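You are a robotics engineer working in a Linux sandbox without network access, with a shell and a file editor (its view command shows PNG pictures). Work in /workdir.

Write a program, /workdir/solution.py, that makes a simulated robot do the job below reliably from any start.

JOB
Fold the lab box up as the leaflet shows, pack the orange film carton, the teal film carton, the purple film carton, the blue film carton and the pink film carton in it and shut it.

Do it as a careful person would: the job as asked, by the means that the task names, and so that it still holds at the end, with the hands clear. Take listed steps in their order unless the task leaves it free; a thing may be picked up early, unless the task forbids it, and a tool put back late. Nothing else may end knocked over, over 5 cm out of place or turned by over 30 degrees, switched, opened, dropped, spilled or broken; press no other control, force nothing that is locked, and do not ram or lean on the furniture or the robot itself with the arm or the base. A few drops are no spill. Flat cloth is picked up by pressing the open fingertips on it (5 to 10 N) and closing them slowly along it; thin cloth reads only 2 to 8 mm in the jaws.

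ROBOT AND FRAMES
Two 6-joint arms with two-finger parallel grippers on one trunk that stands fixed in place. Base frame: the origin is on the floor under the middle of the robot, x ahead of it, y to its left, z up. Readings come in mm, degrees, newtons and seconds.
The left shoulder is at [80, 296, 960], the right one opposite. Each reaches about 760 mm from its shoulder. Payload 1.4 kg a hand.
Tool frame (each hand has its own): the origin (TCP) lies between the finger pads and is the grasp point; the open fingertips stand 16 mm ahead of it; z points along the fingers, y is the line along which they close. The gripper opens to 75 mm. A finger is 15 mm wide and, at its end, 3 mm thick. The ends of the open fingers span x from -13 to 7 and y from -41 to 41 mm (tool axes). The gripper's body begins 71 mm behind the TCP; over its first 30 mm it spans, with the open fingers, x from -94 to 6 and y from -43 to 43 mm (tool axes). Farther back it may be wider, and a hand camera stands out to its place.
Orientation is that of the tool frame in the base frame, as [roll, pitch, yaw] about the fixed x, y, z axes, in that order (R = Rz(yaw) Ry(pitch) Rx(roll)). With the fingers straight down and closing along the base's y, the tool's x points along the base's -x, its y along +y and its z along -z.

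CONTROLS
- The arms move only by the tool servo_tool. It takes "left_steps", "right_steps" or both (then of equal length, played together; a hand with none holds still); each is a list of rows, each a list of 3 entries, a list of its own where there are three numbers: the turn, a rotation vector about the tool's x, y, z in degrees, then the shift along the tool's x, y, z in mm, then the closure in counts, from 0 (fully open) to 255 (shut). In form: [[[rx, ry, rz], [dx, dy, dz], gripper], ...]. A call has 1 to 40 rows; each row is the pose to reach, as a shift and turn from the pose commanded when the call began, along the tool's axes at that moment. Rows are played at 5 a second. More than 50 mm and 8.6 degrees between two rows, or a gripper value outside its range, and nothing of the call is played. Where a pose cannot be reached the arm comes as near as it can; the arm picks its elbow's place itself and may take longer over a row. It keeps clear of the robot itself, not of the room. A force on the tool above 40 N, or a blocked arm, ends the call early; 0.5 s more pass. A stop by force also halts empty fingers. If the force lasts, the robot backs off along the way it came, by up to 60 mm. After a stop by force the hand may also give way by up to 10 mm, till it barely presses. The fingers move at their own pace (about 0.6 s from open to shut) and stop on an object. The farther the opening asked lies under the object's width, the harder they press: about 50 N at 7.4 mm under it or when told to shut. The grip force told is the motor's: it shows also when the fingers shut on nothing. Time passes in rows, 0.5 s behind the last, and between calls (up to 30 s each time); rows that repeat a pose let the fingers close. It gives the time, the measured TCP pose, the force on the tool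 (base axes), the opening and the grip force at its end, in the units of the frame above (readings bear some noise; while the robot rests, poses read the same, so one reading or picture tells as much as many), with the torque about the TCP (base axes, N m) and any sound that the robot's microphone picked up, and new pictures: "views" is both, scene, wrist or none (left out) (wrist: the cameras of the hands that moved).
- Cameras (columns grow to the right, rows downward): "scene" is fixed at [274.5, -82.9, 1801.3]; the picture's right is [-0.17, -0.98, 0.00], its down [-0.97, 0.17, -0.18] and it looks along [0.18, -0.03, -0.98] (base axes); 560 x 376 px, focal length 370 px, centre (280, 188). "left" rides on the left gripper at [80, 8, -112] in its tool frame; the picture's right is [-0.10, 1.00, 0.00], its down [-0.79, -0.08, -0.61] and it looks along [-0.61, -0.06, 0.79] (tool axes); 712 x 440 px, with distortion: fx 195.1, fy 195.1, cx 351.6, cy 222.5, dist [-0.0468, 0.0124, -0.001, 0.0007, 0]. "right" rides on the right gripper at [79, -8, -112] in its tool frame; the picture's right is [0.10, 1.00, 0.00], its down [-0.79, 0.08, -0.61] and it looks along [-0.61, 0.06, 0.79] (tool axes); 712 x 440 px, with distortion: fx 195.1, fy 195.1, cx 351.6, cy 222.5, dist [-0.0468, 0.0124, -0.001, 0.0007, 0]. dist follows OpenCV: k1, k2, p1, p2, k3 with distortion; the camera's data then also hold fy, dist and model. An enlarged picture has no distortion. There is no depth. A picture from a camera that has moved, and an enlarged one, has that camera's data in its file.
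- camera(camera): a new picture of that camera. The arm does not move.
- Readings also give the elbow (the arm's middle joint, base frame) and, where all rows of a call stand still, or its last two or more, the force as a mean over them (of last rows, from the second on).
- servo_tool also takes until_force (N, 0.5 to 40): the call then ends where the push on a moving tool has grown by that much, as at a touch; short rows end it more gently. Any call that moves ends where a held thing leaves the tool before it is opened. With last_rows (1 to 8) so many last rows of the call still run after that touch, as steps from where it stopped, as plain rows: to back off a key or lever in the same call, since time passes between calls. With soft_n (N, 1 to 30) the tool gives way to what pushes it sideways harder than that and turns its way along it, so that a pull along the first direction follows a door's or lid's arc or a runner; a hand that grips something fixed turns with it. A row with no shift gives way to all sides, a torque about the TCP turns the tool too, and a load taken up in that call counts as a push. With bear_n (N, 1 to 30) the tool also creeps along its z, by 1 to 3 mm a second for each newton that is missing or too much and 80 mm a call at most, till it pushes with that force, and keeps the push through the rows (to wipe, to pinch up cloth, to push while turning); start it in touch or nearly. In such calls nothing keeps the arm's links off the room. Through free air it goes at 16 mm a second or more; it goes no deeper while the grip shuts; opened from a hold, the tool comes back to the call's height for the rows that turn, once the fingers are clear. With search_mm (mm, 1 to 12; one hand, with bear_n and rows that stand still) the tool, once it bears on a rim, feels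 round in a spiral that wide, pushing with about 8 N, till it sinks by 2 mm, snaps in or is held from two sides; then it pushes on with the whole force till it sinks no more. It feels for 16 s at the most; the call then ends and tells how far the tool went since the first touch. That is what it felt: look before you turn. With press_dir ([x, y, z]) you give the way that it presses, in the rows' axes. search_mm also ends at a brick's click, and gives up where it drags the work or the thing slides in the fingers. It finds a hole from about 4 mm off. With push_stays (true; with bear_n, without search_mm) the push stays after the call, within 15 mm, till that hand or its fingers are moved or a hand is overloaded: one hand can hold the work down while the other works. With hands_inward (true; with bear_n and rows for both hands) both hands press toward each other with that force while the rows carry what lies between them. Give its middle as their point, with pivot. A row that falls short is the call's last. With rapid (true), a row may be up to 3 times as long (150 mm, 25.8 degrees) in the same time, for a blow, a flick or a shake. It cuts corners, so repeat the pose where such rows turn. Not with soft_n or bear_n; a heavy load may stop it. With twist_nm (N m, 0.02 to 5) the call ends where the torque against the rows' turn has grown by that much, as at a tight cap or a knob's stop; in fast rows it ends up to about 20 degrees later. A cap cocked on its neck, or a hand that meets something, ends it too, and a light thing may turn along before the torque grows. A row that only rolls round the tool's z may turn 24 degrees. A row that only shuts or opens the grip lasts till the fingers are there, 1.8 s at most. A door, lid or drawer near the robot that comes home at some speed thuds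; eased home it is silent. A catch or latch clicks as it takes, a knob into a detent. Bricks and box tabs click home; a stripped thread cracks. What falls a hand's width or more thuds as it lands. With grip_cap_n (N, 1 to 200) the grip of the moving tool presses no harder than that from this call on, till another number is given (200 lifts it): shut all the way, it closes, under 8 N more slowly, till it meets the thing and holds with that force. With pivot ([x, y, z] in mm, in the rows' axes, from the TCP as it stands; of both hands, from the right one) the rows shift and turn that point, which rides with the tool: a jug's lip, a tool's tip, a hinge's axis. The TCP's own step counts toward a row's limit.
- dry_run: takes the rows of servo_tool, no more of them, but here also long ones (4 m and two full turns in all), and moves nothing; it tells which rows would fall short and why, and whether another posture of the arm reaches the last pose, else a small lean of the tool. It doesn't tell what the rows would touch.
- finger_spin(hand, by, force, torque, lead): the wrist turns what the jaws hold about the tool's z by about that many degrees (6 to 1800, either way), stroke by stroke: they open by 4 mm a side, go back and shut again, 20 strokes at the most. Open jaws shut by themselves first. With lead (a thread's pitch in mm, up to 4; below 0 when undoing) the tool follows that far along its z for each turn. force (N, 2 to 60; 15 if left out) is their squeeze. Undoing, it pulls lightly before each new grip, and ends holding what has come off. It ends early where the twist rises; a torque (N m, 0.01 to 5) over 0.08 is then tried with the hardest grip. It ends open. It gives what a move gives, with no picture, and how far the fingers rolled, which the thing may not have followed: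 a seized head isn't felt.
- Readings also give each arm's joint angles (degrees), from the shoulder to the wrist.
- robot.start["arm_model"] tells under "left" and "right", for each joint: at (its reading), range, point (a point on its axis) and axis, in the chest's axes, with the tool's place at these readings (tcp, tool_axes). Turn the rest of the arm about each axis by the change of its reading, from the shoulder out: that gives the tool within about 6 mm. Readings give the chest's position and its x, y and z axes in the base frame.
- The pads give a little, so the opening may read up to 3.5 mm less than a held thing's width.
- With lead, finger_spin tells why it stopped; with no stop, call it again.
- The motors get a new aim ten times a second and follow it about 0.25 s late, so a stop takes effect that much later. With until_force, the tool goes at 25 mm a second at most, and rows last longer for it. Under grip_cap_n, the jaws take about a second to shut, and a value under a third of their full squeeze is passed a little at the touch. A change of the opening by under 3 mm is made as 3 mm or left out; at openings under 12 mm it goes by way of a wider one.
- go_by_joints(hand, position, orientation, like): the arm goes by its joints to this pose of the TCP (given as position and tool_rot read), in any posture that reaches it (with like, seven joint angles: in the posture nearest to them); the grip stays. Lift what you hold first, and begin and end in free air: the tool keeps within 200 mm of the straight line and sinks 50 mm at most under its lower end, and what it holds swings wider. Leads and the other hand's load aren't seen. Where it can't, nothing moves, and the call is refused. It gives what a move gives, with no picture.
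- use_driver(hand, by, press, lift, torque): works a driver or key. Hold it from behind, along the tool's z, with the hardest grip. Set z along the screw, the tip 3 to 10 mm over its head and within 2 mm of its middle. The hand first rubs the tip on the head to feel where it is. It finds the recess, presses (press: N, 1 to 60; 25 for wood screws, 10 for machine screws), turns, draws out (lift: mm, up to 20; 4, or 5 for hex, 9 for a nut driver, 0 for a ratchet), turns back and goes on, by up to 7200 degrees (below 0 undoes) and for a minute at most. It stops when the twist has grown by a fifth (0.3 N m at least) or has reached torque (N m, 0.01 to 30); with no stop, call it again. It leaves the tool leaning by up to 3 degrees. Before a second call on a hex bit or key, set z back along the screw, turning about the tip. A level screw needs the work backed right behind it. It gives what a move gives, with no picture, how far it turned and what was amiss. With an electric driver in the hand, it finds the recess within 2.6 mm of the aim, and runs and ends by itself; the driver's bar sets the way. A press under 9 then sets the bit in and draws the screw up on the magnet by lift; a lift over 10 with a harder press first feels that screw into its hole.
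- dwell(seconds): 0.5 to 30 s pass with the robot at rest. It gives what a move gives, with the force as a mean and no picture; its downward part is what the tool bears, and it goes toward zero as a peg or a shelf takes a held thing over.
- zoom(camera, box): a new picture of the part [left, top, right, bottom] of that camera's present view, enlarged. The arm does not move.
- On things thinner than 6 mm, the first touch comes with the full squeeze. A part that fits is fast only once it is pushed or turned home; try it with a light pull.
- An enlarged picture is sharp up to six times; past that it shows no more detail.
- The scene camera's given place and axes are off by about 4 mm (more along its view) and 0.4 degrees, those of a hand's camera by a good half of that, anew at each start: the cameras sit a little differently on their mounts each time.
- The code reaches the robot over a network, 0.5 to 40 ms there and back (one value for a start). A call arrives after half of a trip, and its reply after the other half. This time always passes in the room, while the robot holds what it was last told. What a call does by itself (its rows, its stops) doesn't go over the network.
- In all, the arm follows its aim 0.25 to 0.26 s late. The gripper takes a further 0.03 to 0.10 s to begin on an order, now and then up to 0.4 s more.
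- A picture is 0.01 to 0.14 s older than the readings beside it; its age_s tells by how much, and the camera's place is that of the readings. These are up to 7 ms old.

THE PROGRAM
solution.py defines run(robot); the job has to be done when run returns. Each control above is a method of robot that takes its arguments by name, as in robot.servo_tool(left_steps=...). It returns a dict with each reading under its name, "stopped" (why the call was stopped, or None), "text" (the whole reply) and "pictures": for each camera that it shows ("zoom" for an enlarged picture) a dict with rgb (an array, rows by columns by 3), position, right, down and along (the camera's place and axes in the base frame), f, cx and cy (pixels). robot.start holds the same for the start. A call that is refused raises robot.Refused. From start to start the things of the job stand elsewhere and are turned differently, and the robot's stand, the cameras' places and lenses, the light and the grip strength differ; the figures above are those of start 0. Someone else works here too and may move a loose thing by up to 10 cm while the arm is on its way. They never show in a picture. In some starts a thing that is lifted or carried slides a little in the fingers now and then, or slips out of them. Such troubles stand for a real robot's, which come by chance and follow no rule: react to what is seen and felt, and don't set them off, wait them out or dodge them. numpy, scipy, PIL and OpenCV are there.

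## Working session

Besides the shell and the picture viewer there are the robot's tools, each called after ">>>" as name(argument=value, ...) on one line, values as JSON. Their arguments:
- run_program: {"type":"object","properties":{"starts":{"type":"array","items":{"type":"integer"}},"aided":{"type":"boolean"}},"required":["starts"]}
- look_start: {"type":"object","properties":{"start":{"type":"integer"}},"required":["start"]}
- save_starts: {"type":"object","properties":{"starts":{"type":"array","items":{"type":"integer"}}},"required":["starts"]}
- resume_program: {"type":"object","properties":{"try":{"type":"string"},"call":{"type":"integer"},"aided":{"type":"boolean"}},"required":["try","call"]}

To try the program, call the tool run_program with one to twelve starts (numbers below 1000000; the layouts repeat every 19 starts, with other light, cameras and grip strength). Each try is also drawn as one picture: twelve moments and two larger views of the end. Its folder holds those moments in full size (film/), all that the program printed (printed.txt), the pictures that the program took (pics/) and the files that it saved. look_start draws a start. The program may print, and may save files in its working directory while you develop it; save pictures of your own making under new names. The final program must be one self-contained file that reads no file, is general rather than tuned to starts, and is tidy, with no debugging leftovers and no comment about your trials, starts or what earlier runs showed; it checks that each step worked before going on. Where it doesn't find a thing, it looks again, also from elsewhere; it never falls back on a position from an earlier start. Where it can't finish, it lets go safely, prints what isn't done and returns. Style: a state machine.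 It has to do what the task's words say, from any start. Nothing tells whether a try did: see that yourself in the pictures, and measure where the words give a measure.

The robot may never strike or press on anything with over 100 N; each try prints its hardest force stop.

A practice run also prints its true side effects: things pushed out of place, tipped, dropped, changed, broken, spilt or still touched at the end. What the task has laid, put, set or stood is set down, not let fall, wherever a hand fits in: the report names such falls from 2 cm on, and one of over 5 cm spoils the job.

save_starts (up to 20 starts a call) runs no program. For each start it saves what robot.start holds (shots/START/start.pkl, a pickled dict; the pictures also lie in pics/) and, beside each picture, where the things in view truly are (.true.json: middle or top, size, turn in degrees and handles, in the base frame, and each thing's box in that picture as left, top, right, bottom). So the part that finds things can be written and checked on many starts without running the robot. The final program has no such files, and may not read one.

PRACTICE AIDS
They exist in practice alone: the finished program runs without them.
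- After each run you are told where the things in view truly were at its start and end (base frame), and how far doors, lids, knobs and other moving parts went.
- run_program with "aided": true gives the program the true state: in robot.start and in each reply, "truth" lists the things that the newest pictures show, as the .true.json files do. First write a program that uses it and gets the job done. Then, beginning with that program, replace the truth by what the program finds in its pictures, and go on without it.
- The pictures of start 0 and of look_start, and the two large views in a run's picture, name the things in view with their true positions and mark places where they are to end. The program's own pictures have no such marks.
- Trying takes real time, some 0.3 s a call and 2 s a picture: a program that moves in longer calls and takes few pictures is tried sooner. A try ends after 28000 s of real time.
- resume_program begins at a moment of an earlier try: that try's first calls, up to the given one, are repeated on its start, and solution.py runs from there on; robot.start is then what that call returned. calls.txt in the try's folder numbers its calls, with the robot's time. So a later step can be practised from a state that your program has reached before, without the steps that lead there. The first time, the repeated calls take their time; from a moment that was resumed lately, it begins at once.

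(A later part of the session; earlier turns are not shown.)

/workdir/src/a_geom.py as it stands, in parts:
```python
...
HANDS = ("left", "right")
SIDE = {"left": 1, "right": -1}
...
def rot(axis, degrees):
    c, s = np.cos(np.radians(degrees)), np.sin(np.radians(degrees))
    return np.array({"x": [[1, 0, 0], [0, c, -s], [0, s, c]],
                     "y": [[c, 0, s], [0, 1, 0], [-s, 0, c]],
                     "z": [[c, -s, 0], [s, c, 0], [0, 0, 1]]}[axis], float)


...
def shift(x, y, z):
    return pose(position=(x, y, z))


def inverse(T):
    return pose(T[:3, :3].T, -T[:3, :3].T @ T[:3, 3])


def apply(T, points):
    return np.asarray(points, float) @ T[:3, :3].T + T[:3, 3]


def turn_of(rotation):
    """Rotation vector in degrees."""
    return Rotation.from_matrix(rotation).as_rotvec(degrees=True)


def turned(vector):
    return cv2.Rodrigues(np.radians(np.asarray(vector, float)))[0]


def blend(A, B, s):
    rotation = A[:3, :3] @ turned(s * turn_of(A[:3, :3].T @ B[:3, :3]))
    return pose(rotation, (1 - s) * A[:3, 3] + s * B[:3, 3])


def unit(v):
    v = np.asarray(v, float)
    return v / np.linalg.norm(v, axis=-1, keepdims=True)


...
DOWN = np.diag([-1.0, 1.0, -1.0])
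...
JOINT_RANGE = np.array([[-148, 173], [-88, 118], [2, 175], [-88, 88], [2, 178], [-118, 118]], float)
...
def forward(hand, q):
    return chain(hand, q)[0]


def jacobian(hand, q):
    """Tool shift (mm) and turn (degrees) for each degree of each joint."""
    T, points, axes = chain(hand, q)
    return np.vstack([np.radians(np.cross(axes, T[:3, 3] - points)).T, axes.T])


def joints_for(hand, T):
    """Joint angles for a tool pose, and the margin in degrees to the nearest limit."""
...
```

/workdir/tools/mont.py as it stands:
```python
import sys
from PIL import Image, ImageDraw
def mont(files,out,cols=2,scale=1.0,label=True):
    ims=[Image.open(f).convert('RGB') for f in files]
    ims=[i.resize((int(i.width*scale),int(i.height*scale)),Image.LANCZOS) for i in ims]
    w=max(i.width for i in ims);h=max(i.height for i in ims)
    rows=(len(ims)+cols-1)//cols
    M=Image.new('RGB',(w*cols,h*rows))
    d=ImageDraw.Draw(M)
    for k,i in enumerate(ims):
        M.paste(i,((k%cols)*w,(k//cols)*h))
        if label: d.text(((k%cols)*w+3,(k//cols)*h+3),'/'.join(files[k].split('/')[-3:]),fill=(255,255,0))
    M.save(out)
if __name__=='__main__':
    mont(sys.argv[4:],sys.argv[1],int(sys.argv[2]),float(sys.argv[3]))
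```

```bash
cd /workdir; cat > src/b_model.py <<'EOF'


# ---------------------------------------------------------------- the box
# Box frame: origin on the table under the middle of the floor panel, y towards the front wall,
# z up. "far" is the +x side, "near" the -x side. Outlines are those of the flat blank.

CARD = 3.0
HALF_X, HALF_Y, WALL = 81.5, 76.5, 48.0
EAR_Y = 73.2


def mirrored(points):
    return [(-x, y) for x, y in points[::-1]]


def symmetric(points):
    return points + mirrored(points)


def build_panels():
    """name: (parent, point on the crease, crease direction, outline, indices of its cut edges)"""
    inner = [(78, 131.6), (75.3, 176.8), (62.7, 176.8), (59.6, 179.8), (29.4, 179.8), (26.7, 176.8)]
    panels = {
        "floor": (None, (0, 0), (1, 0), symmetric([(81.5, -76.5), (81.5, 76.5)]), ()),
        "front": ("floor", (0, 76.5), (1, 0), symmetric([(82.7, 76.5), (82.7, 124.6)]), (0, 2)),
        "rim": ("front", (0, 124.6), (1, 0), symmetric([(78.3, 124.6), (78, 131.6)]), (0, 2)),
        "inner": ("rim", (0, 131.6), (1, 0), symmetric(inner), range(11)),
        "back": ("floor", (0, -76.5), (-1, 0), symmetric([(81.3, -124.3), (81.3, -76.5)]), (0, 2)),
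        "lid": ("back", (0, -124.3), (-1, 0), symmetric([(77.3, -267.6), (77.3, -124.3)]), ()),
        "flap": ("lid", (0, -267.6), (-1, 0), symmetric([(59.8, -306.7), (71.6, -267.6)]), (0, 1, 2)),
    }
    side = [(81.5, -73.2), (129.2, -73.2), (129.2, 73.2), (81.5, 73.2)]
    front_ear = [(85, 73.2), (127.1, 73.2), (127.1, 113), (117, 132.5), (85, 132.5)]
    back_ear = [(85, -128.1), (117, -128.1), (127.1, -108.6), (127.1, -73.2), (85, -73.2)]
    wing = [(77.3, -260.3), (116.4, -244.5), (116.4, -174.8), (108.7, -159), (101, -147),
            (91.2, -136.7), (85, -132.5), (77.3, -131)]
    for name, s in (("far", 1), ("near", -1)):
        for part, parent, point, axis, outline, cut in (
                ("side", "floor", (s * 81.5, 0), (0, -s), side, (1,)),
                ("front ear", name + " side", (0, 73.2), (1, 0), front_ear, (1, 2, 3, 4)),
                ("back ear", name + " side", (0, -73.2), (-1, 0), back_ear, (0, 1, 2, 4)),
                ("wing", "lid", (s * 77.3, 0), (0, -s), wing, range(7))):
            if s < 0:
                outline, cut = mirrored(outline), [(-2 - i) % len(outline) for i in cut]
            panels[f"{name} {part}"] = (parent, point, axis, outline, cut)
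    return panels


PANELS = build_panels()
SLOTS = [[(x, 67.5), (x, 72.2), (x + 36.5, 72.2), (x + 36.5, 67.5)] for x in (-63, 26.5)]


def panel_poses(angles):
    """For each panel, the map from the flat blank to the box folded by these crease angles."""
    poses = {None: np.eye(4)}
    for name, (parent, point, axis, _, _) in PANELS.items():
        R, p = turned(np.array([*axis, 0]) * angles.get(name, 0.0)), np.array([*point, CARD / 2])
        poses[name] = poses[parent] @ pose(R, p - R @ p)
    return poses


def edge_samples(outline, edges, spacing):
    """Points along edges of an anticlockwise outline, with outward normals."""
    points, normals = [], []
    for i in edges:
        a, b = np.array(outline[i], float), np.array(outline[(i + 1) % len(outline)], float)
        count = int(np.linalg.norm(b - a) / spacing - 0.5)
        for k in range(count):
            points.append([*(a + (b - a) * (k + 1) / (count + 1)), 0])
            normals.append(unit([b[1] - a[1], a[0] - b[0], 0]))
    return np.reshape(points, (-1, 3)), np.reshape(normals, (-1, 3))


def inside(outline, points):
    """Which points lie in the convex hull of an outline."""
    hull = cv2.convexHull(np.float32(outline))[:, 0]
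    along, to = np.roll(hull, -1, 0) - hull, points[..., None, :2] - hull
    return (along[:, 0] * to[..., 1] - along[:, 1] * to[..., 0] > 0).all(-1)


def blank_edges():
    """Samples of the flat blank's border with the table."""
    parts = [edge_samples(p[3], p[4], 4) for p in PANELS.values()]
    points, normals = (np.vstack(x) for x in zip(*parts))
    free = ~np.any([inside(p[3], points + 6 * normals) for p in PANELS.values()], axis=0)
    parts = [(points[free], normals[free])] + [edge_samples(s, (0, 2), 4) for s in SLOTS]
    return tuple(np.vstack(x) for x in zip(*parts))
EOF
cat > src/c_picture.py <<'EOF'


# ---------------------------------------------------------------- pictures

class Picture:
    """A picture with its lens. `place` is the camera's pose as the robot reports it."""

    def __init__(self, data):
        self.rgb = np.asarray(data["rgb"], np.float32)
        self.height, self.width = self.rgb.shape[:2]
        self.focal = np.array([data["f"], data.get("fy") or data["f"]], float)
        self.centre = np.array([data["cx"], data["cy"]], float) - 0.5
        self.lens = np.zeros(5) if data.get("dist") is None else np.array(data["dist"], float)
        axes = np.column_stack([data["right"], data["down"], data["along"]])
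        self.place = pose(Rotation.from_matrix(axes).as_matrix(), data["position"])

    def project(self, points):
        """Pixels of points given in the camera's frame."""
        depth = np.maximum(points[..., 2], 1.0)
        x, y = points[..., 0] / depth, points[..., 1] / depth
        k1, k2, p1, p2, k3 = self.lens
        r = np.minimum(x * x + y * y, 9)
        gain = 1 + r * (k1 + r * (k2 + r * k3))
        bent = np.stack([x * gain + 2 * p1 * x * y + p2 * (r + 2 * x * x),
                         y * gain + p1 * (r + 2 * y * y) + 2 * p2 * x * y], -1)
        return np.clip(bent * self.focal + self.centre, -9999, 9999)

    def rays(self, pixels):
        matrix = np.array([[self.focal[0], 0, self.centre[0]], [0, self.focal[1], self.centre[1]], [0, 0, 1]])
        flat = cv2.undistortPoints(np.asarray(pixels, float).reshape(-1, 1, 2), matrix, self.lens)[:, 0]
        return unit(np.column_stack([flat, np.ones(len(flat))]))

    def holds(self, pixels, border=3):
        return ((pixels > border) & (pixels < np.array([self.width, self.height]) - 1 - border)).all(-1)


def sample(image, pixels):
    flat = np.asarray(pixels, np.float32).reshape(-1, 2)
    padded = np.resize(flat, (-(-len(flat) // 256), 256, 2))
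    values = cv2.remap(image, padded, None, cv2.INTER_LINEAR, borderMode=cv2.BORDER_REPLICATE)
    return values.reshape(-1, *image.shape[2:])[:len(flat)].reshape(*np.shape(pixels)[:-1], *image.shape[2:])
EOF
cat > src/dev0.py <<'EOF'

import pickle, time, sys
from scipy.optimize import least_squares
np.set_printoptions(precision=1,suppress=True,linewidth=200)
LOG=open('log.txt','w')
def log(*a): print(*a,file=LOG,flush=True)
STIFF=np.array([80,80,80,10,10,10.])
FRIC=np.array([.42,1.05,.78,.6,.62,.6]); SAG=np.array([0,.17,.11,.03,0,0])
class Arm:
    def __init__(s,h,r):
        s.h=h;s.off=np.zeros(6);s.trim=np.zeros(6);s.read(r);s.cmd=s.reading;s.sign=np.zeros(6);s.open=75
        s.mount=inverse(s.reading)@Picture(r['pictures'][h]).place if h in r.get('pictures',{}) else None
        s.goal=s.pose()
    def read(s,r):
        h=s.h;s.reading=U=pose(Rotation.from_euler('xyz',r[h+'_tool_rot'],degrees=True).as_matrix(),r[h+'_position'])
        q=np.delete(r[h+'_joint angles'],2);T=forward(h,q);J=jacobian(h,q)
        e=np.r_[U[:3,3]-T[:3,3],turn_of(U[:3,:3]@T[:3,:3].T)];W=np.array([1/.15]*3+[1/.035]*3)
        s.q=q+np.linalg.lstsq(np.vstack([J*W[:,None],np.eye(6)/.035]),np.r_[e*W,np.zeros(6)],rcond=None)[0]
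        s.F=np.array(r.get(h+'_mean force',r[h+'_contact_force']));s.opening=r[h+'_opening']
    def pose(s): return forward(s.h,s.q+s.off+s.trim)
    def rows(s,P,force=None):
        out=[];q0=s.q;I=inverse(s.cmd)
        for k,(T,o) in enumerate(P):
            q,m=joints_for(s.h,T);q=q-s.off-s.trim
            if m<2: log('!!! limit',s.h,q,m)
            d=q-q0;s.sign=np.clip(s.sign+d/.03,-1,1);q0=q
            qc=q+FRIC*s.sign-SAG
            if force is not None: qc=qc+np.degrees(np.degrees(jacobian(s.h,q)[:3]).T@force/1000/STIFF)
            qc=np.clip(qc,JOINT_RANGE[:,0]+1.5,JOINT_RANGE[:,1]-1.5)
            s.cmd=forward(s.h,qc);s.qc=qc;D=I@s.cmd;s.goal=T;s.open=o
            out.append([turn_of(D[:3,:3]).tolist(),D[:3,3].tolist(),int(round(255*(1-o/75)))])
        return out
def card_score(p):
    im=p.rgb;return (im[...,0]-im[...,2])/(im.sum(-1)+30)
def unhid(u): return ~((u[:,1]>190)&(abs(u[:,0]-350)<60+(u[:,1]-190)))
BP,BN=blank_edges()
def fit_blank(p,C,ranges=(30,20,12,6,3,3),keep=None):
    im=p.rgb;ch=card_score(p);fine=im[...,0]-im[...,2]*.8;P,N=(BP,BN) if keep is None else (BP[keep(BP)],BN[keep(BP)])
    for rng in ranges:
        X=P.copy();X[:,2]=np.where(((C[:3,3]-P)*N).sum(1)>0,0,3)
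        I=inverse(C);Xc=apply(I,X);u=p.project(Xc);t=unit(p.project(apply(I,X+np.cross(N,[0,0,.5])))-u+1e-9);n=np.c_[-t[:,1],t[:,0]];n*=np.sign(((p.project(apply(I,X+.5*N))-u)*n).sum(1))[:,None]
        ok=(Xc[:,2]>20)&p.holds(u)&unhid(u)
        s=np.arange(-rng-2,rng+2.1,.5);v=sample(ch if rng>4 else fine,u[:,None]+s[None,:,None]*n[:,None])
        g=v[:,:-4]-v[:,4:];k=np.clip(g.argmax(1),1,g.shape[1]-2);i=np.arange(len(k));a,b,c=g[i,k-1],g[i,k],g[i,k+1]
        d=s[2:-2][k]+.5*np.clip(.5*(a-c)/(a-2*b+c-1e-9),-1,1);ok&=b>(0.03 if rng>4 else 8)
        tg=u+d[:,None]*n
        f=lambda x:((p.project(apply(inverse(C@pose(turned(x[:3]),x[3:])),X[ok]))-tg[ok])*n[ok]).sum(1)
        o=least_squares(f,np.zeros(6),loss='cauchy',f_scale=max(.4,rng/8),max_nfev=8);C=C@pose(turned(o.x[:3]),o.x[3:])
    return C,ok.sum(),np.median(abs(o.fun))
NAMES={'left side':'far side','right side':'near side','front wall':'front','wall top':'rim','inner wall':'inner','back wall':'back','lid flap':'flap','lid':'lid','left lid wing':'far wing','right lid wing':'near wing','left front ear':'far front ear','right front ear':'near front ear','left back ear':'far back ear','right back ear':'near back ear'}
class Bot:
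    def __init__(s,robot):
        s.r=robot;s.a={h:Arm(h,robot.start) for h in HANDS};s.ang={};s.note(robot.start);s.n=0
        s.scene=Picture(robot.start['pictures']['scene'])
    def note(s,r):
        for t in r.get('truth',[]):
            if t['name']=='lab box': s.tb=t;s.B=pose(rot('z',t['yaw']-180),t['centre'][:2]+[740])
            if t['name'][8:] in NAMES: s.ang[NAMES[t['name'][8:]]]=t['now']
    def state(s): return (s.tb['centre'],s.tb['yaw'],s.tb['tilt'],{k:v for k,v in s.ang.items() if abs(v)>.6})
    def call(s,f,**k):
        r=getattr(s.r,f)(**k);s.n+=1;s.note(r);s.last=r
        if 'time_s' in r and 'left_position' in r:
            for a in s.a.values(): a.read(r)
        if r.get('stopped'): log('STOP',r['stopped'])
        for l in r['text'].split('\n'):
            if 'sound' in l or 'heard' in l: log('SOUND',l)
        return r
    def sync(s,h,T):
        s.call('go_by_joints',hand=h,position=T[:3,3].tolist(),orientation=Rotation.from_matrix(T[:3,:3]).as_euler('xyz',degrees=True).tolist());s.a[h].cmd=s.a[h].goal=T
    def play(s,P,force={},**kw):
        n=max(map(len,P.values()));P={h:p+[p[-1]]*(n-len(p)) for h,p in P.items()}
        for k in range(0,n,40): r=s.call('servo_tool',**{h+'_steps':s.a[h].rows(p[k:k+40],force.get(h)) for h,p in P.items()},**kw)
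        return r
    def line(s,h,Ts,o=None,step=25,deg=6):
        a=s.a[h];A=a.goal;out=[]
        for T in Ts:
            n=int(max(1,np.ceil(np.linalg.norm(T[:3,3]-A[:3,3])/step),np.ceil(np.linalg.norm(turn_of(T[:3,:3].T@A[:3,:3]))/deg)))
            out+=[(blend(A,T,(k+1)/n),a.open if o is None else o) for k in range(n)];A=T
        return out
    def go(s,h,*Ts,o=None,step=25,deg=6,hold=0,force=None,**kw):
        P=s.line(h,Ts,o,step,deg);return s.play({h:P+[P[-1]]*hold},{h:force},**kw)
    def pic(s,h): return Picture(s.call('camera',camera=h)['pictures'][h])
    def seen(s,h,**kw):
        a=s.a[h];p=s.pic(h);C,n,e=fit_blank(p,inverse(s.B)@a.pose()@a.mount,**kw);return s.B@C@inverse(a.mount)
    def calib(s,h,poses):
        a=s.a[h];D=[]
        for T in poses: s.go(h,T);D.append((a.q,s.seen(h)))
        def res(x): return np.r_[np.concatenate([np.r_[forward(h,q+x)[:3,3]-U[:3,3],3*turn_of(forward(h,q+x)[:3,:3]@U[:3,:3].T)] for q,U in D]),x/3]
        o=least_squares(res,np.zeros(6));a.off=o.x;log('calib',h,o.x,o.fun.std());a.goal=a.pose()
    def trim(s,h,**kw):
        a=s.a[h];U=s.seen(h,ranges=(12,6,3,3),**kw);T=forward(h,a.q+a.off);J=jacobian(h,a.q);W=np.array([3,3,3,5,5,5.])
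        e=np.r_[U[:3,3]-T[:3,3],turn_of(U[:3,:3]@T[:3,:3].T)]
        a.trim=np.linalg.lstsq(np.vstack([J*W[:,None],np.eye(6)/.5]),np.r_[e*W,np.zeros(6)],rcond=None)[0];return U
    def snap(s,tag='',at=(0,0,20),half=150):
        c=apply(inverse(s.scene.place)@s.B,at);u=s.scene.project(c);w=max(47,half*1.5*s.scene.focal[0]/c[2])
        s.call('zoom',camera='scene',box=[int(max(0,u[0]-w)),int(max(0,u[1]-w/1.5)),int(min(560,u[0]+w)),int(min(376,u[1]+w/1.5))])
        log(s.n,tag,s.state(),*[f"{h[0]} {(inverse(s.B)@a.pose())[:3,3]} F{a.F} o{a.opening}" for h,a in s.a.items() if a.pose()[2,3]<950])
EOF
cat > src/e3.py <<'EOF'
def run(robot):
    b=Bot(robot)
    for h in HANDS: b.sync(h,pose(DOWN,[300,300*SIDE[h],980]))
    B=b.B;OUT=[]
    h='left';a=b.a[h]
    b.calib(h,[B@pose(DOWN,[-20,20,180]),B@pose(DOWN,[0,0,80])])
    for o in (75,40,0):
        b.go(h,a.goal,o=o,hold=4);OUT.append(('tips',a.opening,b.call('zoom',camera=h,box=[285,160,420,243]),a.reading))
    # press test
    for o,R in [(0,np.eye(3)),(0,rot('y',-15)),(0,rot('y',-30)),(0,rot('y',-45)),(0,rot('y',15)),(0,rot('x',-20)),(0,rot('x',-40)),(0,rot('x',-55)),(0,rot('x',20)),(50,rot('x',-20)),(50,rot('x',-40))]:
        T=B@pose(R@DOWN,[-20,0,0]);low=min(apply(T,[(x,y,16) for x in (-8,6) for y in (-o/2-3,o/2+3)])[:,2])
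        T=shift(0,0,743-low)@T
        b.go(h,shift(0,0,40)@a.goal,shift(0,0,40)@T,shift(0,0,12)@T,o=o);b.trim(h)
        b.go(h,shift(0,0,-4)@T,step=2)
        for F in ((0,4,8,16) if R[2,2]==1 else (4,)):
            b.go(h,a.goal,force=np.array([0,0,-F]),hold=3);U=b.seen(h,ranges=(20,12,6,3,3))
            log('press',o,a.opening,turn_of(R),F,'F',a.F,'true',(inverse(B)@U)[:3,3],'est',(inverse(B)@a.pose())[:3,3],'down in tool',-U[2,:3]*100,'support',U[2,3]-743,'dq',(a.qc-a.q).round(2).tolist(),'tau',np.degrees(jacobian(h,a.q)[:3]).T@a.F/1000, 'flex',joints_for(h,U)[0]-a.q-a.off-a.trim)
        if R[2,2]==1:
            for F in ([3,0,-16],[-3,0,-16],[0,3,-16],[0,-3,-16]):
                b.go(h,a.goal,force=np.array(F),hold=3);U=b.seen(h,ranges=(20,12,6,3,3))
                log('side',F,'F',a.F,'true',(inverse(B)@U)[:3,3],'est',(inverse(B)@a.pose())[:3,3],'dq',(a.qc-a.q).round(2).tolist(),'tau',(np.degrees(jacobian(h,a.q)[:3]).T@a.F/1000).round(2).tolist(), 'flex',joints_for(h,U)[0]-a.q-a.off-a.trim,b.state())
    # look at the left gripper
    b.go(h,shift(0,0,60)@a.goal,pose(DOWN,[330,20,790]),o=0)
    b.go('right',pose(rot('x',25)@rot('z',90)@DOWN,[330+0,-90,900]),o=75)
    b.go('right',pose(rot('x',-0)@rot('z',-70)@DOWN,[300,-230,860]),o=75) if 0 else None
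    b.go('right',pose(rot('x',55)@rot('z',90)@DOWN,[330,-90,900]),o=75)
    for yaw,o in ((0,0),(0,75),(-90,75),(-90,0),(70,0)):
        b.go(h,pose(rot('z',yaw)@DOWN,[330,20,790]),o=o,hold=4);OUT.append(('look',o,b.call('zoom',camera='right',box=[200,20,500,220]),a.reading))
    pickle.dump(OUT,open('log.pkl','wb'))
EOF
cat src/a_geom.py src/b_model.py src/c_picture.py src/dev0.py src/e3.py > solution.py
```

```text
(no output)
```

>>> run_program(starts=[8], aided=true)

```text
start 8: the program crashed; ended at 22 s after 26 calls; force stops 0; side effects: lab box is still touched; picture: runs/005_start8/film.png
truly, at the start (base frame, mm): lab box middle [332.0, 26.0, 741.0], turned 173.0 degrees; orange film carton middle [370.0, 309.0, 754.0], turned 34.0 degrees; lab box inside top [331.0, 25.0, 743.0], turned 173.0 degrees; teal film carton middle [511.0, 356.0, 754.0], turned -177.0 degrees; purple film carton middle [538.0, 54.0, 754.0], turned -69.0 degrees; blue film carton middle [502.0, -155.0, 758.0], turned -170.0 degrees; pink film carton middle [510.0, -221.0, 758.0], turned 180.0 degrees; lab box wall top middle [348.0, 154.0, 741.0], turned to -0.0 degrees (shut 90.0, open 0.0); lab box front wall middle [345.0, 126.0, 741.0], turned to -0.0 degrees (shut 90.0, open 0.0); lab box right front ear middle [240.0, 142.0, 741.0], turned to -0.0 degrees (shut 90.0, open 0.0); lab box inner wall middle [352.0, 180.0, 741.0], turned to 0.0 degrees (shut 90.0, open 0.0); lab box right side middle [227.0, 40.0, 741.0], turned to -0.0 degrees (shut 90.0, open 0.0); lab box left front ear middle [449.0, 115.0, 741.0], turned to -0.0 degrees (shut 90.0, open 0.0); lab box lid flap middle [295.0, -258.0, 741.0], turned to 0.0 degrees (shut 90.0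, open 0.0); lab box left side middle [436.0, 13.0, 741.0], turned to -0.0 degrees (shut 90.0, open 0.0); lab box back wall middle [319.0, -73.0, 741.0], turned to -0.0 degrees (shut 90.0, open 0.0)
truly, at the end (base frame, mm): lab box middle [332.0, 26.0, 741.0], turned 173.0 degrees; orange film carton middle [370.0, 309.0, 754.0], turned 34.0 degrees; lab box inside top [331.0, 25.0, 743.0], turned 173.0 degrees; teal film carton middle [511.0, 356.0, 754.0], turned -177.0 degrees; purple film carton middle [538.0, 54.0, 754.0], turned -69.0 degrees; blue film carton middle [502.0, -155.0, 758.0], turned -170.0 degrees; pink film carton middle [510.0, -221.0, 758.0], turned 180.0 degrees; lab box right side middle [227.0, 40.0, 741.0], turned to 0.0 degrees (shut 90.0, open 0.0); lab box back wall middle [319.0, -73.0, 741.0], turned to 0.0 degrees (shut 90.0, open 0.0); lab box front wall middle [345.0, 126.0, 741.0], turned to -0.0 degrees (shut 90.0, open 0.0); lab box left side middle [436.0, 13.0, 741.0], turned to 0.0 degrees (shut 90.0, open 0.0); lab box right back ear middle [214.0, -59.0, 741.0], turned to 0.0 degrees (shut 90.0, open 0.0); lab box wall top middle [348.0, 154.0, 742.0], turned to -0.0 degrees (shut 90.0, open 0.0); lab box right front ear middle [240.0, 142.0, 742.0], turned to -0.0 degrees (shut 90.0, open 0.0); lab box left back ear middle [423.0, -86.0, 741.0], turned to 0.0 degrees (shut 90.0, open 0.0); lab box inner wall middle [352.0, 180.0, 742.0], turned to -0.0 degrees (shut 90.0, open 0.0)
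truly, parts that move: lab box wall top turns from 90 (shut) to 0 (open) degrees: -0 at the start, -0 to -0 on the way, -0 at the end; lab box front wall turns from 90 (shut) to 0 (open) degrees: -0 at the start, -0 to -0 on the way, -0 at the end; lab box right front ear turns from 90 (shut) to 0 (open) degrees: -0 at the start, -0 to -0 on the way, -0 at the end; lab box inner wall turns from 90 (shut) to 0 (open) degrees: 0 at the start, 0 to 0 on the way, -0 at the end; lab box right side turns from 90 (shut) to 0 (open) degrees: -0 at the start, -0 to -0 on the way, 0 at the end; lab box left front ear turns from 90 (shut) to 0 (open) degrees: -0 at the start, -0 to -0 on the way, -0 at the end; lab box lid flap turns from 90 (shut) to 0 (open) degrees: 0 at the start, 0 to 0 on the way, 0 at the end; lab box left side turns from 90 (shut) to 0 (open) degrees: -0 at the start, -0 to -0 on the way, 0 at the end
Traceback (most recent call last):
  File "solution.py", line 361, in run
    b.go(h,a.goal,force=np.array(F),hold=3);U=b.seen(h,ranges=(20,12,6,3,3))
    ~~~~^^^^^^^^^^^^^^^^^^^^^^^^^^^^^^^^^^^
  File "solution.py", line 325, in go
    P=s.line(h,Ts,o,step,deg);return s.play({h:P+[P[-1]]*hold},{h:force},**kw)
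                                     ~~~~~~^^^^^^^^^^^^^^^^^^^^^^^^^^^^^^^^^^^
  File "solution.py", line 316, in play
    for k in range(0,n,40): r=s.call('servo_tool',**{h+'_steps':s.a[h].rows(p[k:k+40],force.get(h)) for h,p in P.items()},**kw)
                              ~~~~~~^^^^^^^^^^^^^^^^^^^^^^^^^^^^^^^^^^^^^^^^^^^^^^^^^^^^^^^^^^^^^^^^^^^^^^^^^^^^^^^^^^^^^^^^^^^
  File "solution.py", line 305, in call
    r=getattr(s.r,f)(**k);s.n+=1;s.note(r);s.last=r
Refused: row 1 steps farther than a row can; nothing moved
```

```bash
cd /workdir; d=$(ls -d runs/* | tail -1); cat $d/log.txt; python3 tools/mont.py view/a.png 3 0.9 $d/pics/*zoom.png
```

```text
calib left [ 0.3 -0.8  0.3 -0.1  1.8  2.4] 0.4475640523686198
press 0 0.0 [0. 0. 0.] 0 F [1.2 0.2 7.5] true [-20.2  -1.1  24.1] est [-20.   -1.1  23.7] down in tool [  0.    0.4 100. ] support 21.07211963062491 dq [0.32, 2.0, 1.02, -1.97, 0.7, 0.61] tau [-0.4 -2.8 -1.5  0.1 -0.1 -0. ] flex [-0.  -0.1  0.1 -0.  -0.1 -0.1]
press 0 0.0 [0. 0. 0.] 4 F [ 1.3 -0.8 11.2] true [-20.2  -1.1  24.1] est [-18.6   1.   23.2] down in tool [  0.1   0.4 100. ] support 21.068469694742248 dq [-0.21, 2.95, 1.44, -2.82, 1.19, 0.53] tau [-0.2 -4.2 -2.4  0.1 -0.3  0. ] flex [ 0.3 -0.1  0.   0.  -0.3 -0.2]
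press 0 0.0 [0. 0. 0.] 8 F [ 0.9  0.5 14.7] true [-20.2  -1.   24.1] est [-20.3  -0.7  23.1] down in tool [  0.    0.5 100. ] support 21.054126503706925 dq [0.29, 3.92, 1.89, -3.71, 0.76, -0.22] tau [-0.4 -5.2 -2.6  0.5 -0.3 -0. ] flex [-0.1 -0.2  0.   0.  -0.2 -0.1]
press 0 0.0 [0. 0. 0.] 16 F [-0.5  1.1 22.6] true [-20.2  -1.   24.1] est [-19.2   1.1  22.1] down in tool [  0.1   0.5 100. ] support 21.06919706255053 dq [-0.26, 5.8, 2.77, -5.42, 2.01, 0.49] tau [-0.2 -7.7 -3.3  1.1 -0.6 -0. ] flex [ 0.2 -0.3  0.   0.  -0.3 -0.2]
side [3, 0, -16] F [-2.1  2.7 23.2] true [-20.2  -1.1  24.1] est [-18.8   0.4  22.1] dq [-0.1, 5.48, 2.16, -8.29, 3.87, 0.04] tau [-0.11, -7.42, -2.5, 1.69, -0.59, -0.08] flex [ 0.2 -0.3  0.1  0.1 -0.4 -0.2] ([332.0, 26.0, 741.0], 173.0, 0, {})
```

View /workdir/view/a.png

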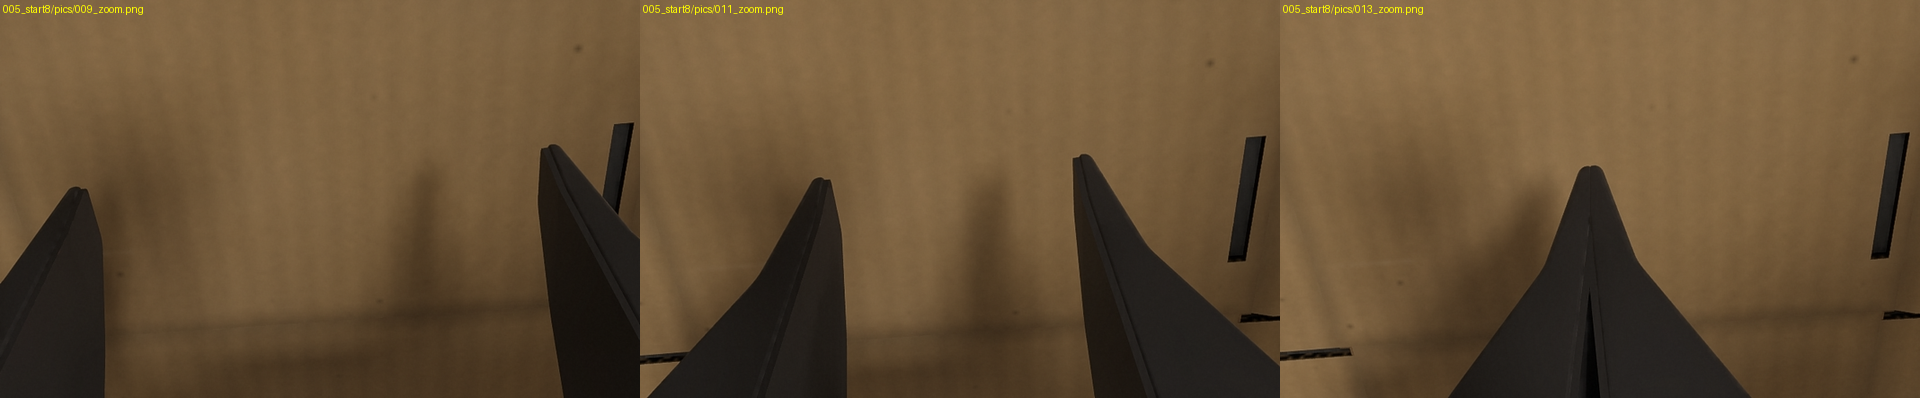

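```bash
cd /workdir; cat > src/d_tips.py <<'EOF'


FINGERTIP = np.array([5.0, 0.0, 16.0])   # the corner of the shut fingers that the hand camera sees
TIP_THICKNESS = 2.0


def mount_from_fingertips(picture, mount, opening):
    """Correct a hand camera's place on its tool from an enlarged view of the fingertips over card."""
    eye = mount[:3, 3]
    look = unit((FINGERTIP - eye) * (1, 0, 1))
    up = np.array([look[2], 0, -look[0]])
    step = 0.1
    heights, tips = np.arange(14, -16, -step), []
    warmth = cv2.GaussianBlur(picture.rgb[..., 0] - 0.7 * picture.rgb[..., 2], (0, 0), 1)
    for s in (-1, 1):
        across = s * (opening / 2 + np.arange(-12, 16, step))
        grid = FINGERTIP + heights[:, None, None] * up + across[None, :, None] * np.array([0, 1, 0])
        patch = sample(warmth, picture.project(apply(inverse(mount), grid)))
        dark = np.percentile(patch, 2)
        card = cv2.morphologyEx(patch, cv2.MORPH_CLOSE, np.ones((1, 71)))
        finger = (patch < (dark + card) / 2) & (card > dark + 8) | (patch < dark + 6)
        count, labels, stats, _ = cv2.connectedComponentsWithStats(
            cv2.morphologyEx(finger.astype(np.uint8), cv2.MORPH_OPEN, np.ones((5, 5))))
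        if count < 2:
            return None
        best = 1 + stats[1:, cv2.CC_STAT_AREA].argmax()
        top = stats[best, cv2.CC_STAT_TOP]
        rows = [np.flatnonzero(row == best) for row in labels[top + 8:top + 20]]
        if top == 0 or len(rows) < 12 or not all(10 < len(row) < 70 for row in rows):
            return None
        outer = np.mean([across[row[-1]] for row in rows])
        tips.append(FINGERTIP + heights[top] * up + (0, outer, 0))
    scale = (opening + 2 * TIP_THICKNESS) / (tips[1][1] - tips[0][1])
    return shift(*(FINGERTIP - eye - scale * (np.mean(tips, 0) - eye))) @ mount
EOF
python3 - <<'EOF'
import json,glob
exec(''.join(open(f'/workdir/src/{n}.py').read() for n in ('a_geom','b_model','c_picture','d_tips')))
import pickle
np.set_printoptions(precision=2,suppress=True)
st=pickle.load(open('/workdir/shots/8/start.pkl','rb'))
def rd(r,h): return pose(Rotation.from_euler('xyz',r[h+'_tool_rot'],degrees=True).as_matrix(),r[h+'_position'])
M=inverse(rd(st,'left'))@Picture(st['pictures']['left']).place
for TIP_THICKNESS in (2,2.5,3):
  for n,o in (('009',75),('011',40)):
    d=json.load(open(f'/workdir/runs/005_start8/pics/{n}_zoom.json'));d['rgb']=cv2.imread(f'/workdir/runs/005_start8/pics/{n}_zoom.png')[...,::-1]
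    print(TIP_THICKNESS,(mount_from_fingertips(Picture(d),M,o)-M)[:3,3])
TIP_THICKNESS=2.5;A={'left':[],'right':[]}
for i in range(19):
    st=pickle.load(open(f'/workdir/shots/{i}/start.pkl','rb'))
    for h in HANDS:
        p=Picture(st['pictures'][h]);M=inverse(rd(st,h))@p.place;p.rgb[...,0]=p.rgb[...,1];p.rgb[...,2]=0
        m=mount_from_fingertips(p,M,75)
        if m is not None: A[h].append((m-M)[:3,3])
for h in A: print(h,len(A[h]),np.median(A[h],0),np.std(A[h],0))
EOF
```

```text
2 [-3.55  1.61  0.8 ]
2 [-5.23  1.39  3.77]
2.5 [-2.65  1.72 -0.8 ]
2.5 [-3.65  1.57  0.97]
3 [-1.75  1.82 -2.4 ]
3 [-2.06  1.76 -1.84]
left 15 [-4.04  1.2   4.94] [3.93 2.79 8.1 ]
right 18 [-3.96 -0.17  5.13] [ 4.9   2.97 13.04]
```

```bash
cd /workdir; sed -i 's/\[5.0, 0.0, 16.0\]/[7.0, 0.0, 13.6]/; s/^TIP_THICKNESS = 2.0/TIP_THICKNESS = 3.1/' src/d_tips.py
python3 - <<'EOF'
s=open('/workdir/src/dev0.py').read()
s=s.replace("s.sign=np.zeros(6);","s.sign=np.zeros(6);s.push=np.zeros(3);")
s=s.replace("if force is not None: qc=qc+np.degrees(np.degrees(jacobian(s.h,q)[:3]).T@force/1000/STIFF)",
"s.push=s.push+np.clip((np.zeros(3) if force is None else force)-s.push,[-1.5,-1.5,-6],[1.5,1.5,6]);qc=qc+np.degrees(np.degrees(jacobian(s.h,q)[:3]).T@s.push/1000/STIFF)")
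s=s.replace("        for T in poses: s.go(h,T);D.append","        s.go(h,poses[0],o=75);M=mount_from_fingertips(Picture(s.call('zoom',camera=h,box=[275,155,430,250])['pictures']['zoom']),a.mount,75);log('mount',(M-a.mount)[:3,3]);a.mount=M\n        for T in poses: s.go(h,T);D.append")
open('/workdir/src/dev0.py','w').write(s)
s=open('/workdir/src/e3.py').read()
s=s.replace("[B@pose(DOWN,[-20,20,180]),B@pose(DOWN,[0,0,80])]","[B@pose(DOWN,[-20,0,80]),B@pose(DOWN,[-20,20,180])]")
s=s.replace("for o in (75,40,0):","for o in ():").replace("(0,4,8,16) if R[2,2]==1 else (4,)","(2,)")
open('/workdir/src/e3.py','w').write(s)
EOF
cat > mk <<'EOF'
#!/bin/bash
cd /workdir; cat src/[a-d]_*.py src/dev0.py src/$1.py > solution.py
EOF
chmod +x mk; ./mk e3
```

```text
(no output)
```

>>> run_program(starts=[8], aided=true)

```text
start 8: the program crashed; ended at 20 s after 22 calls; force stops 0; side effects: lab box is still touched; picture: runs/006_start8/film.png
truly, at the start (base frame, mm): lab box middle [332.0, 26.0, 741.0], turned 173.0 degrees; orange film carton middle [370.0, 309.0, 754.0], turned 34.0 degrees; lab box inside top [331.0, 25.0, 743.0], turned 173.0 degrees; teal film carton middle [511.0, 356.0, 754.0], turned -177.0 degrees; purple film carton middle [538.0, 54.0, 754.0], turned -69.0 degrees; blue film carton middle [502.0, -155.0, 758.0], turned -170.0 degrees; pink film carton middle [510.0, -221.0, 758.0], turned 180.0 degrees; lab box wall top middle [348.0, 154.0, 741.0], turned to -0.0 degrees (shut 90.0, open 0.0); lab box front wall middle [345.0, 126.0, 741.0], turned to -0.0 degrees (shut 90.0, open 0.0); lab box right front ear middle [240.0, 142.0, 741.0], turned to -0.0 degrees (shut 90.0, open 0.0); lab box inner wall middle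 [352.0, 180.0, 741.0], turned to 0.0 degrees (shut 90.0, open 0.0); lab box right side middle [227.0, 40.0, 741.0], turned to -0.0 degrees (shut 90.0, open 0.0); lab box left front ear middle [449.0, 115.0, 741.0], turned to -0.0 degrees (shut 90.0, open 0.0); lab box lid flap middle [295.0, -258.0, 741.0], turned to 0.0 degrees (shut 90.0, open 0.0); lab box left side middle [436.0, 13.0, 741.0], turned to -0.0 degrees (shut 90.0, open 0.0); lab box back wall middle [319.0, -73.0, 741.0], turned to -0.0 degrees (shut 90.0, open 0.0)
truly, at the end (base frame, mm): lab box middle [332.0, 26.0, 741.0], turned 173.0 degrees; orange film carton middle [370.0, 309.0, 754.0], turned 34.0 degrees; lab box inside top [331.0, 25.0, 743.0], turned 173.0 degrees; teal film carton middle [511.0, 356.0, 754.0], turned -177.0 degrees; purple film carton middle [538.0, 54.0, 754.0], turned -69.0 degrees; blue film carton middle [502.0, -155.0, 758.0], turned -170.0 degrees; pink film carton middle [510.0, -221.0, 758.0], turned 180.0 degrees; lab box right side middle [227.0, 40.0, 741.0], turned to 0.0 degrees (shut 90.0, open 0.0); lab box back wall middle [319.0, -73.0, 741.0], turned to 0.0 degrees (shut 90.0, open 0.0); lab box front wall middle [345.0, 126.0, 741.0], turned to -0.0 degrees (shut 90.0, open 0.0); lab box left side middle [436.0, 13.0, 741.0], turned to 0.0 degrees (shut 90.0, open 0.0); lab box right back ear middle [214.0, -59.0, 741.0], turned to 0.0 degrees (shut 90.0, open 0.0); lab box wall top middle [348.0, 154.0, 742.0], turned to -0.0 degrees (shut 90.0, open 0.0); lab box right front ear middle [240.0, 142.0, 742.0], turned to -0.0 degrees (shut 90.0, open 0.0); lab box inner wall middle [352.0, 180.0, 742.0], turned to -0.0 degrees (shut 90.0, open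 0.0); lab box left back ear middle [423.0, -86.0, 741.0], turned to 0.0 degrees (shut 90.0, open 0.0)
truly, parts that move: lab box wall top turns from 90 (shut) to 0 (open) degrees: -0 at the start, -0 to -0 on the way, -0 at the end; lab box front wall turns from 90 (shut) to 0 (open) degrees: -0 at the start, -0 to -0 on the way, -0 at the end; lab box right front ear turns from 90 (shut) to 0 (open) degrees: -0 at the start, -0 to -0 on the way, -0 at the end; lab box inner wall turns from 90 (shut) to 0 (open) degrees: 0 at the start, 0 to 0 on the way, -0 at the end; lab box right side turns from 90 (shut) to 0 (open) degrees: -0 at the start, -0 to -0 on the way, 0 at the end; lab box left front ear turns from 90 (shut) to 0 (open) degrees: -0 at the start, -0 to -0 on the way, -0 at the end; lab box lid flap turns from 90 (shut) to 0 (open) degrees: 0 at the start, 0 to 0 on the way, 0 at the end; lab box left side turns from 90 (shut) to 0 (open) degrees: -0 at the start, -0 to -0 on the way, 0 at the end
Traceback (most recent call last):
  File "solution.py", line 389, in run
    b.go(h,shift(0,0,40)@a.goal,shift(0,0,40)@T,shift(0,0,12)@T,o=o);b.trim(h)
    ~~~~^^^^^^^^^^^^^^^^^^^^^^^^^^^^^^^^^^^^^^^^^^^^^^^^^^^^^^^^^^^^
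  File "solution.py", line 359, in go
    P=s.line(h,Ts,o,step,deg);return s.play({h:P+[P[-1]]*hold},{h:force},**kw)
                                     ~~~~~~^^^^^^^^^^^^^^^^^^^^^^^^^^^^^^^^^^^
  File "solution.py", line 350, in play
    for k in range(0,n,40): r=s.call('servo_tool',**{h+'_steps':s.a[h].rows(p[k:k+40],force.get(h)) for h,p in P.items()},**kw)
                              ~~~~~~^^^^^^^^^^^^^^^^^^^^^^^^^^^^^^^^^^^^^^^^^^^^^^^^^^^^^^^^^^^^^^^^^^^^^^^^^^^^^^^^^^^^^^^^^^^
  File "solution.py", line 339, in call
    r=getattr(s.r,f)(**k);s.n+=1;s.note(r);s.last=r
Refused: row 1 steps farther than a row can; nothing moved
```

```bash
cd /workdir; d=$(ls -d runs/* | tail -1); cat $d/log.txt; python3 tools/mont.py view/a.png 3 0.9 $d/pics/*zoom.png
```

```text
mount [ 0.3  1.8 -4.9]
calib left [ 1.  -0.1  0.5 -1.   1.8  2.8] 0.3991046294561531
press 0 0.0 [0. 0. 0.] 2 F [-3.8  2.5  4.7] true [-21.1  -1.4  19.2] est [-19.5   0.3  19. ] down in tool [ -0.8   0.  100. ] support 16.17544579423793 dq [-0.28, 1.64, -0.09, -1.93, 0.12, -0.36] tau [ 0.4 -0.7  1.   1.2 -0.3 -0.1] flex [ 0.3  0.  -0.1  0.1 -0.1 -0.1]
side [3, 0, -16] F [-0.2  0.1 21.3] true [-21.1  -1.4  19.2] est [-19.4   0.5  17.6] dq [-0.16, 4.67, 2.36, -8.09, 5.06, 0.48] tau [0.03, -7.35, -3.37, 0.91, -0.63, 0.01] flex [ 0.2 -0.1 -0.1  0.3 -0.5 -0.2] ([332.0, 26.0, 741.0], 173.0, 0, {})
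side [-3, 0, -16] F [ 3.5  0.9 21.6] true [-21.2  -1.4  19.2] est [-22.4  -0.7  17.8] dq [0.73, 5.42, 3.38, -2.16, 0.33, 0.78] tau [-1.17, -7.85, -4.23, 0.43, -0.15, -0.05] flex [-0.1 -0.1 -0.2  0.1 -0.1 -0.2] ([332.0, 26.0, 741.0], 173.0, 0, {})
side [0, 3, -16] F [ 0.2 -3.5 20.9] true [-21.2  -1.3  19.2] est [-19.8   2.3  17.5] dq [-0.8, 5.41, 3.27, -2.27, 5.18, 0.03] tau [0.81, -7.73, -4.35, 0.25, -1.01, 0.16] flex [ 0.3 -0.1 -0.2  0.1 -0.5 -0. ] ([332.0, 26.0, 741.0], 173.0, 0, {})
side [0, -3, -16] F [ 1.5  3.3 21.4] true [-21.1  -1.3  19.2] est [-21.4  -1.9  18. ] dq [0.66, 4.86, 2.18, -7.65, 0.2, 1.24] tau [-1.23, -7.19, -3.03, 1.13, -0.08, -0.13] flex [-0.1 -0.1 -0.1  0.3 -0.1 -0.3] ([332.0, 26.0, 741.0], 173.0, 0, {})
```

View /workdir/view/a.png

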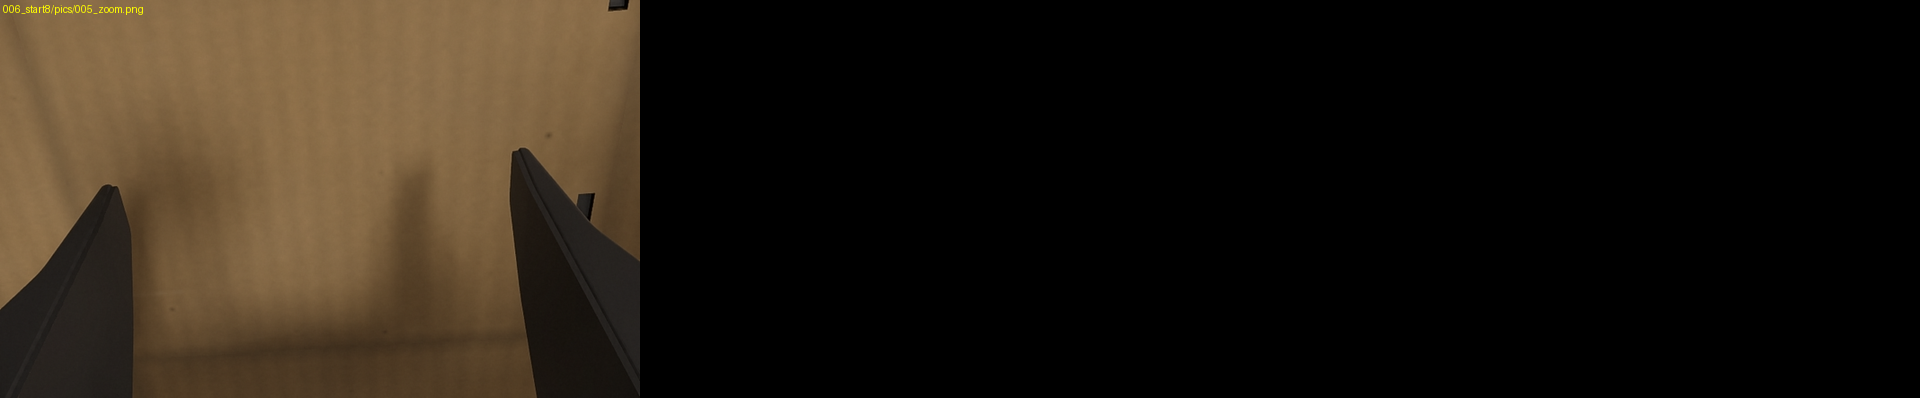

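```bash
cd /workdir; python3 - <<'EOF'
s=open('/workdir/src/dev0.py').read()
s=s.replace("s.cmd=forward(s.h,qc);s.qc=qc;D=I@s.cmd;s.goal=T;s.open=o\n            out.append([turn_of(D[:3,:3]).tolist(),D[:3,3].tolist(),int(round(255*(1-o/75)))])","s.qc=qc;s.goal=T;s.open=o\n            out.append((forward(s.h,qc),int(round(255*(1-o/75)))))")
s=s.replace("        for k in range(0,n,40): r=s.call('servo_tool',**{h+'_steps':s.a[h].rows(p[k:k+40],force.get(h)) for h,p in P.items()},**kw)\n",
"""        C={h:[(s.a[h].cmd,0)]+s.a[h].rows(p,force.get(h)) for h,p in P.items()};R={h:[] for h in P}
        for k in range(n):
            m=1+int(max(max(np.linalg.norm(c[k][0][:3,3]-c[k+1][0][:3,3])/48,np.linalg.norm(turn_of(c[k][0][:3,:3].T@c[k+1][0][:3,:3]))/8.4) for c in C.values()))
            for h,c in C.items(): R[h]+=[(blend(c[k][0],c[k+1][0],(i+1)/m),c[k+1][1]) for i in range(m)]
        for k in range(0,len(R[h]),40):
            A={}
            for h in R:
                I=inverse(s.a[h].cmd);A[h+'_steps']=[[turn_of((I@T)[:3,:3]).tolist(),(I@T)[:3,3].tolist(),g] for T,g in R[h][k:k+40]];s.a[h].cmd=R[h][k:k+40][-1][0]
            r=s.call('servo_tool',**A,**kw)
""")
open('/workdir/src/dev0.py','w').write(s)
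s=open('/workdir/src/e3.py').read()
s=s.replace("if R[2,2]==1:","if 0:").replace(""",'dq',(a.qc-a.q).round(2).tolist(),'tau',np.degrees(jacobian(h,a.q)[:3]).T@a.F/1000, 'flex',joints_for(h,U)[0]-a.q-a.off-a.trim""","")
open('/workdir/src/e3.py','w').write(s)
EOF
./mk e3
```

```text
(no output)
```

>>> run_program(starts=[8], aided=true)

```text
start 8: the program ran to its end; ended at 96 s after 76 calls; force stops 0; side effects: none; picture: runs/007_start8/film.png
truly, at the start (base frame, mm): lab box middle [332.0, 26.0, 741.0], turned 173.0 degrees; orange film carton middle [370.0, 309.0, 754.0], turned 34.0 degrees; lab box inside top [331.0, 25.0, 743.0], turned 173.0 degrees; teal film carton middle [511.0, 356.0, 754.0], turned -177.0 degrees; purple film carton middle [538.0, 54.0, 754.0], turned -69.0 degrees; blue film carton middle [502.0, -155.0, 758.0], turned -170.0 degrees; pink film carton middle [510.0, -221.0, 758.0], turned 180.0 degrees; lab box wall top middle [348.0, 154.0, 741.0], turned to -0.0 degrees (shut 90.0, open 0.0); lab box front wall middle [345.0, 126.0, 741.0], turned to -0.0 degrees (shut 90.0, open 0.0); lab box right front ear middle [240.0, 142.0, 741.0], turned to -0.0 degrees (shut 90.0, open 0.0); lab box inner wall middle [352.0, 180.0, 741.0], turned to 0.0 degrees (shut 90.0, open 0.0); lab box right side middle [227.0, 40.0, 741.0], turned to -0.0 degrees (shut 90.0, open 0.0); lab box left front ear middle [449.0, 115.0, 741.0], turned to -0.0 degrees (shut 90.0, open 0.0); lab box lid flap middle [295.0, -258.0, 741.0], turned to 0.0 degrees (shut 90.0, open 0.0); lab box left side middle [436.0, 13.0, 741.0], turned to -0.0 degrees (shut 90.0, open 0.0); lab box back wall middle [319.0, -73.0, 741.0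], turned to -0.0 degrees (shut 90.0, open 0.0)
truly, at the end (base frame, mm): lab box middle [332.0, 26.0, 742.0], turned 173.0 degrees; orange film carton middle [370.0, 309.0, 754.0], turned 34.0 degrees; lab box inside top [331.0, 25.0, 743.0], turned 173.0 degrees; teal film carton middle [511.0, 356.0, 754.0], turned -177.0 degrees; purple film carton middle [538.0, 54.0, 754.0], turned -69.0 degrees; blue film carton middle [502.0, -155.0, 758.0], turned -170.0 degrees; pink film carton middle [510.0, -221.0, 758.0], turned 180.0 degrees; lab box back wall middle [319.0, -73.0, 742.0], turned to 0.0 degrees (shut 90.0, open 0.0); lab box left side middle [436.0, 13.0, 742.0], turned to 0.0 degrees (shut 90.0, open 0.0); lab box lid middle [307.0, -168.0, 741.0], turned to -0.0 degrees (shut 90.0, open 0.0); lab box left back ear middle [423.0, -86.0, 742.0], turned to 0.0 degrees (shut 90.0, open 0.0); lab box front wall middle [345.0, 126.0, 742.0], turned to 0.0 degrees (shut 90.0, open 0.0); lab box right side middle [227.0, 40.0, 742.0], turned to 0.0 degrees (shut 90.0, open 0.0); lab box left lid wing middle [401.0, -183.0, 741.0], turned to 0.0 degrees (shut 90.0, open 0.0); lab box right back ear middle [214.0, -59.0, 742.0], turned to 0.0 degrees (shut 90.0, open 0.0); lab box wall top middle [348.0, 154.0, 742.0], turned to -0.0 degrees (shut 90.0, open 0.0)
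truly, parts that move: lab box wall top turns from 90 (shut) to 0 (open) degrees: -0 at the start, -0 to -0 on the way, -0 at the end; lab box front wall turns from 90 (shut) to 0 (open) degrees: -0 at the start, -0 to -0 on the way, 0 at the end; lab box right front ear turns from 90 (shut) to 0 (open) degrees: -0 at the start, -0 to -0 on the way, 0 at the end; lab box inner wall turns from 90 (shut) to 0 (open) degrees: 0 at the start, 0 to 0 on the way, 0 at the end; lab box right side turns from 90 (shut) to 0 (open) degrees: -0 at the start, -0 to -0 on the way, 0 at the end; lab box left front ear turns from 90 (shut) to 0 (open) degrees: -0 at the start, -0 to -0 on the way, 0 at the end; lab box lid flap turns from 90 (shut) to 0 (open) degrees: 0 at the start, 0 to 0 on the way, 0 at the end; lab box left side turns from 90 (shut) to 0 (open) degrees: -0 at the start, -0 to -0 on the way, 0 at the end
```

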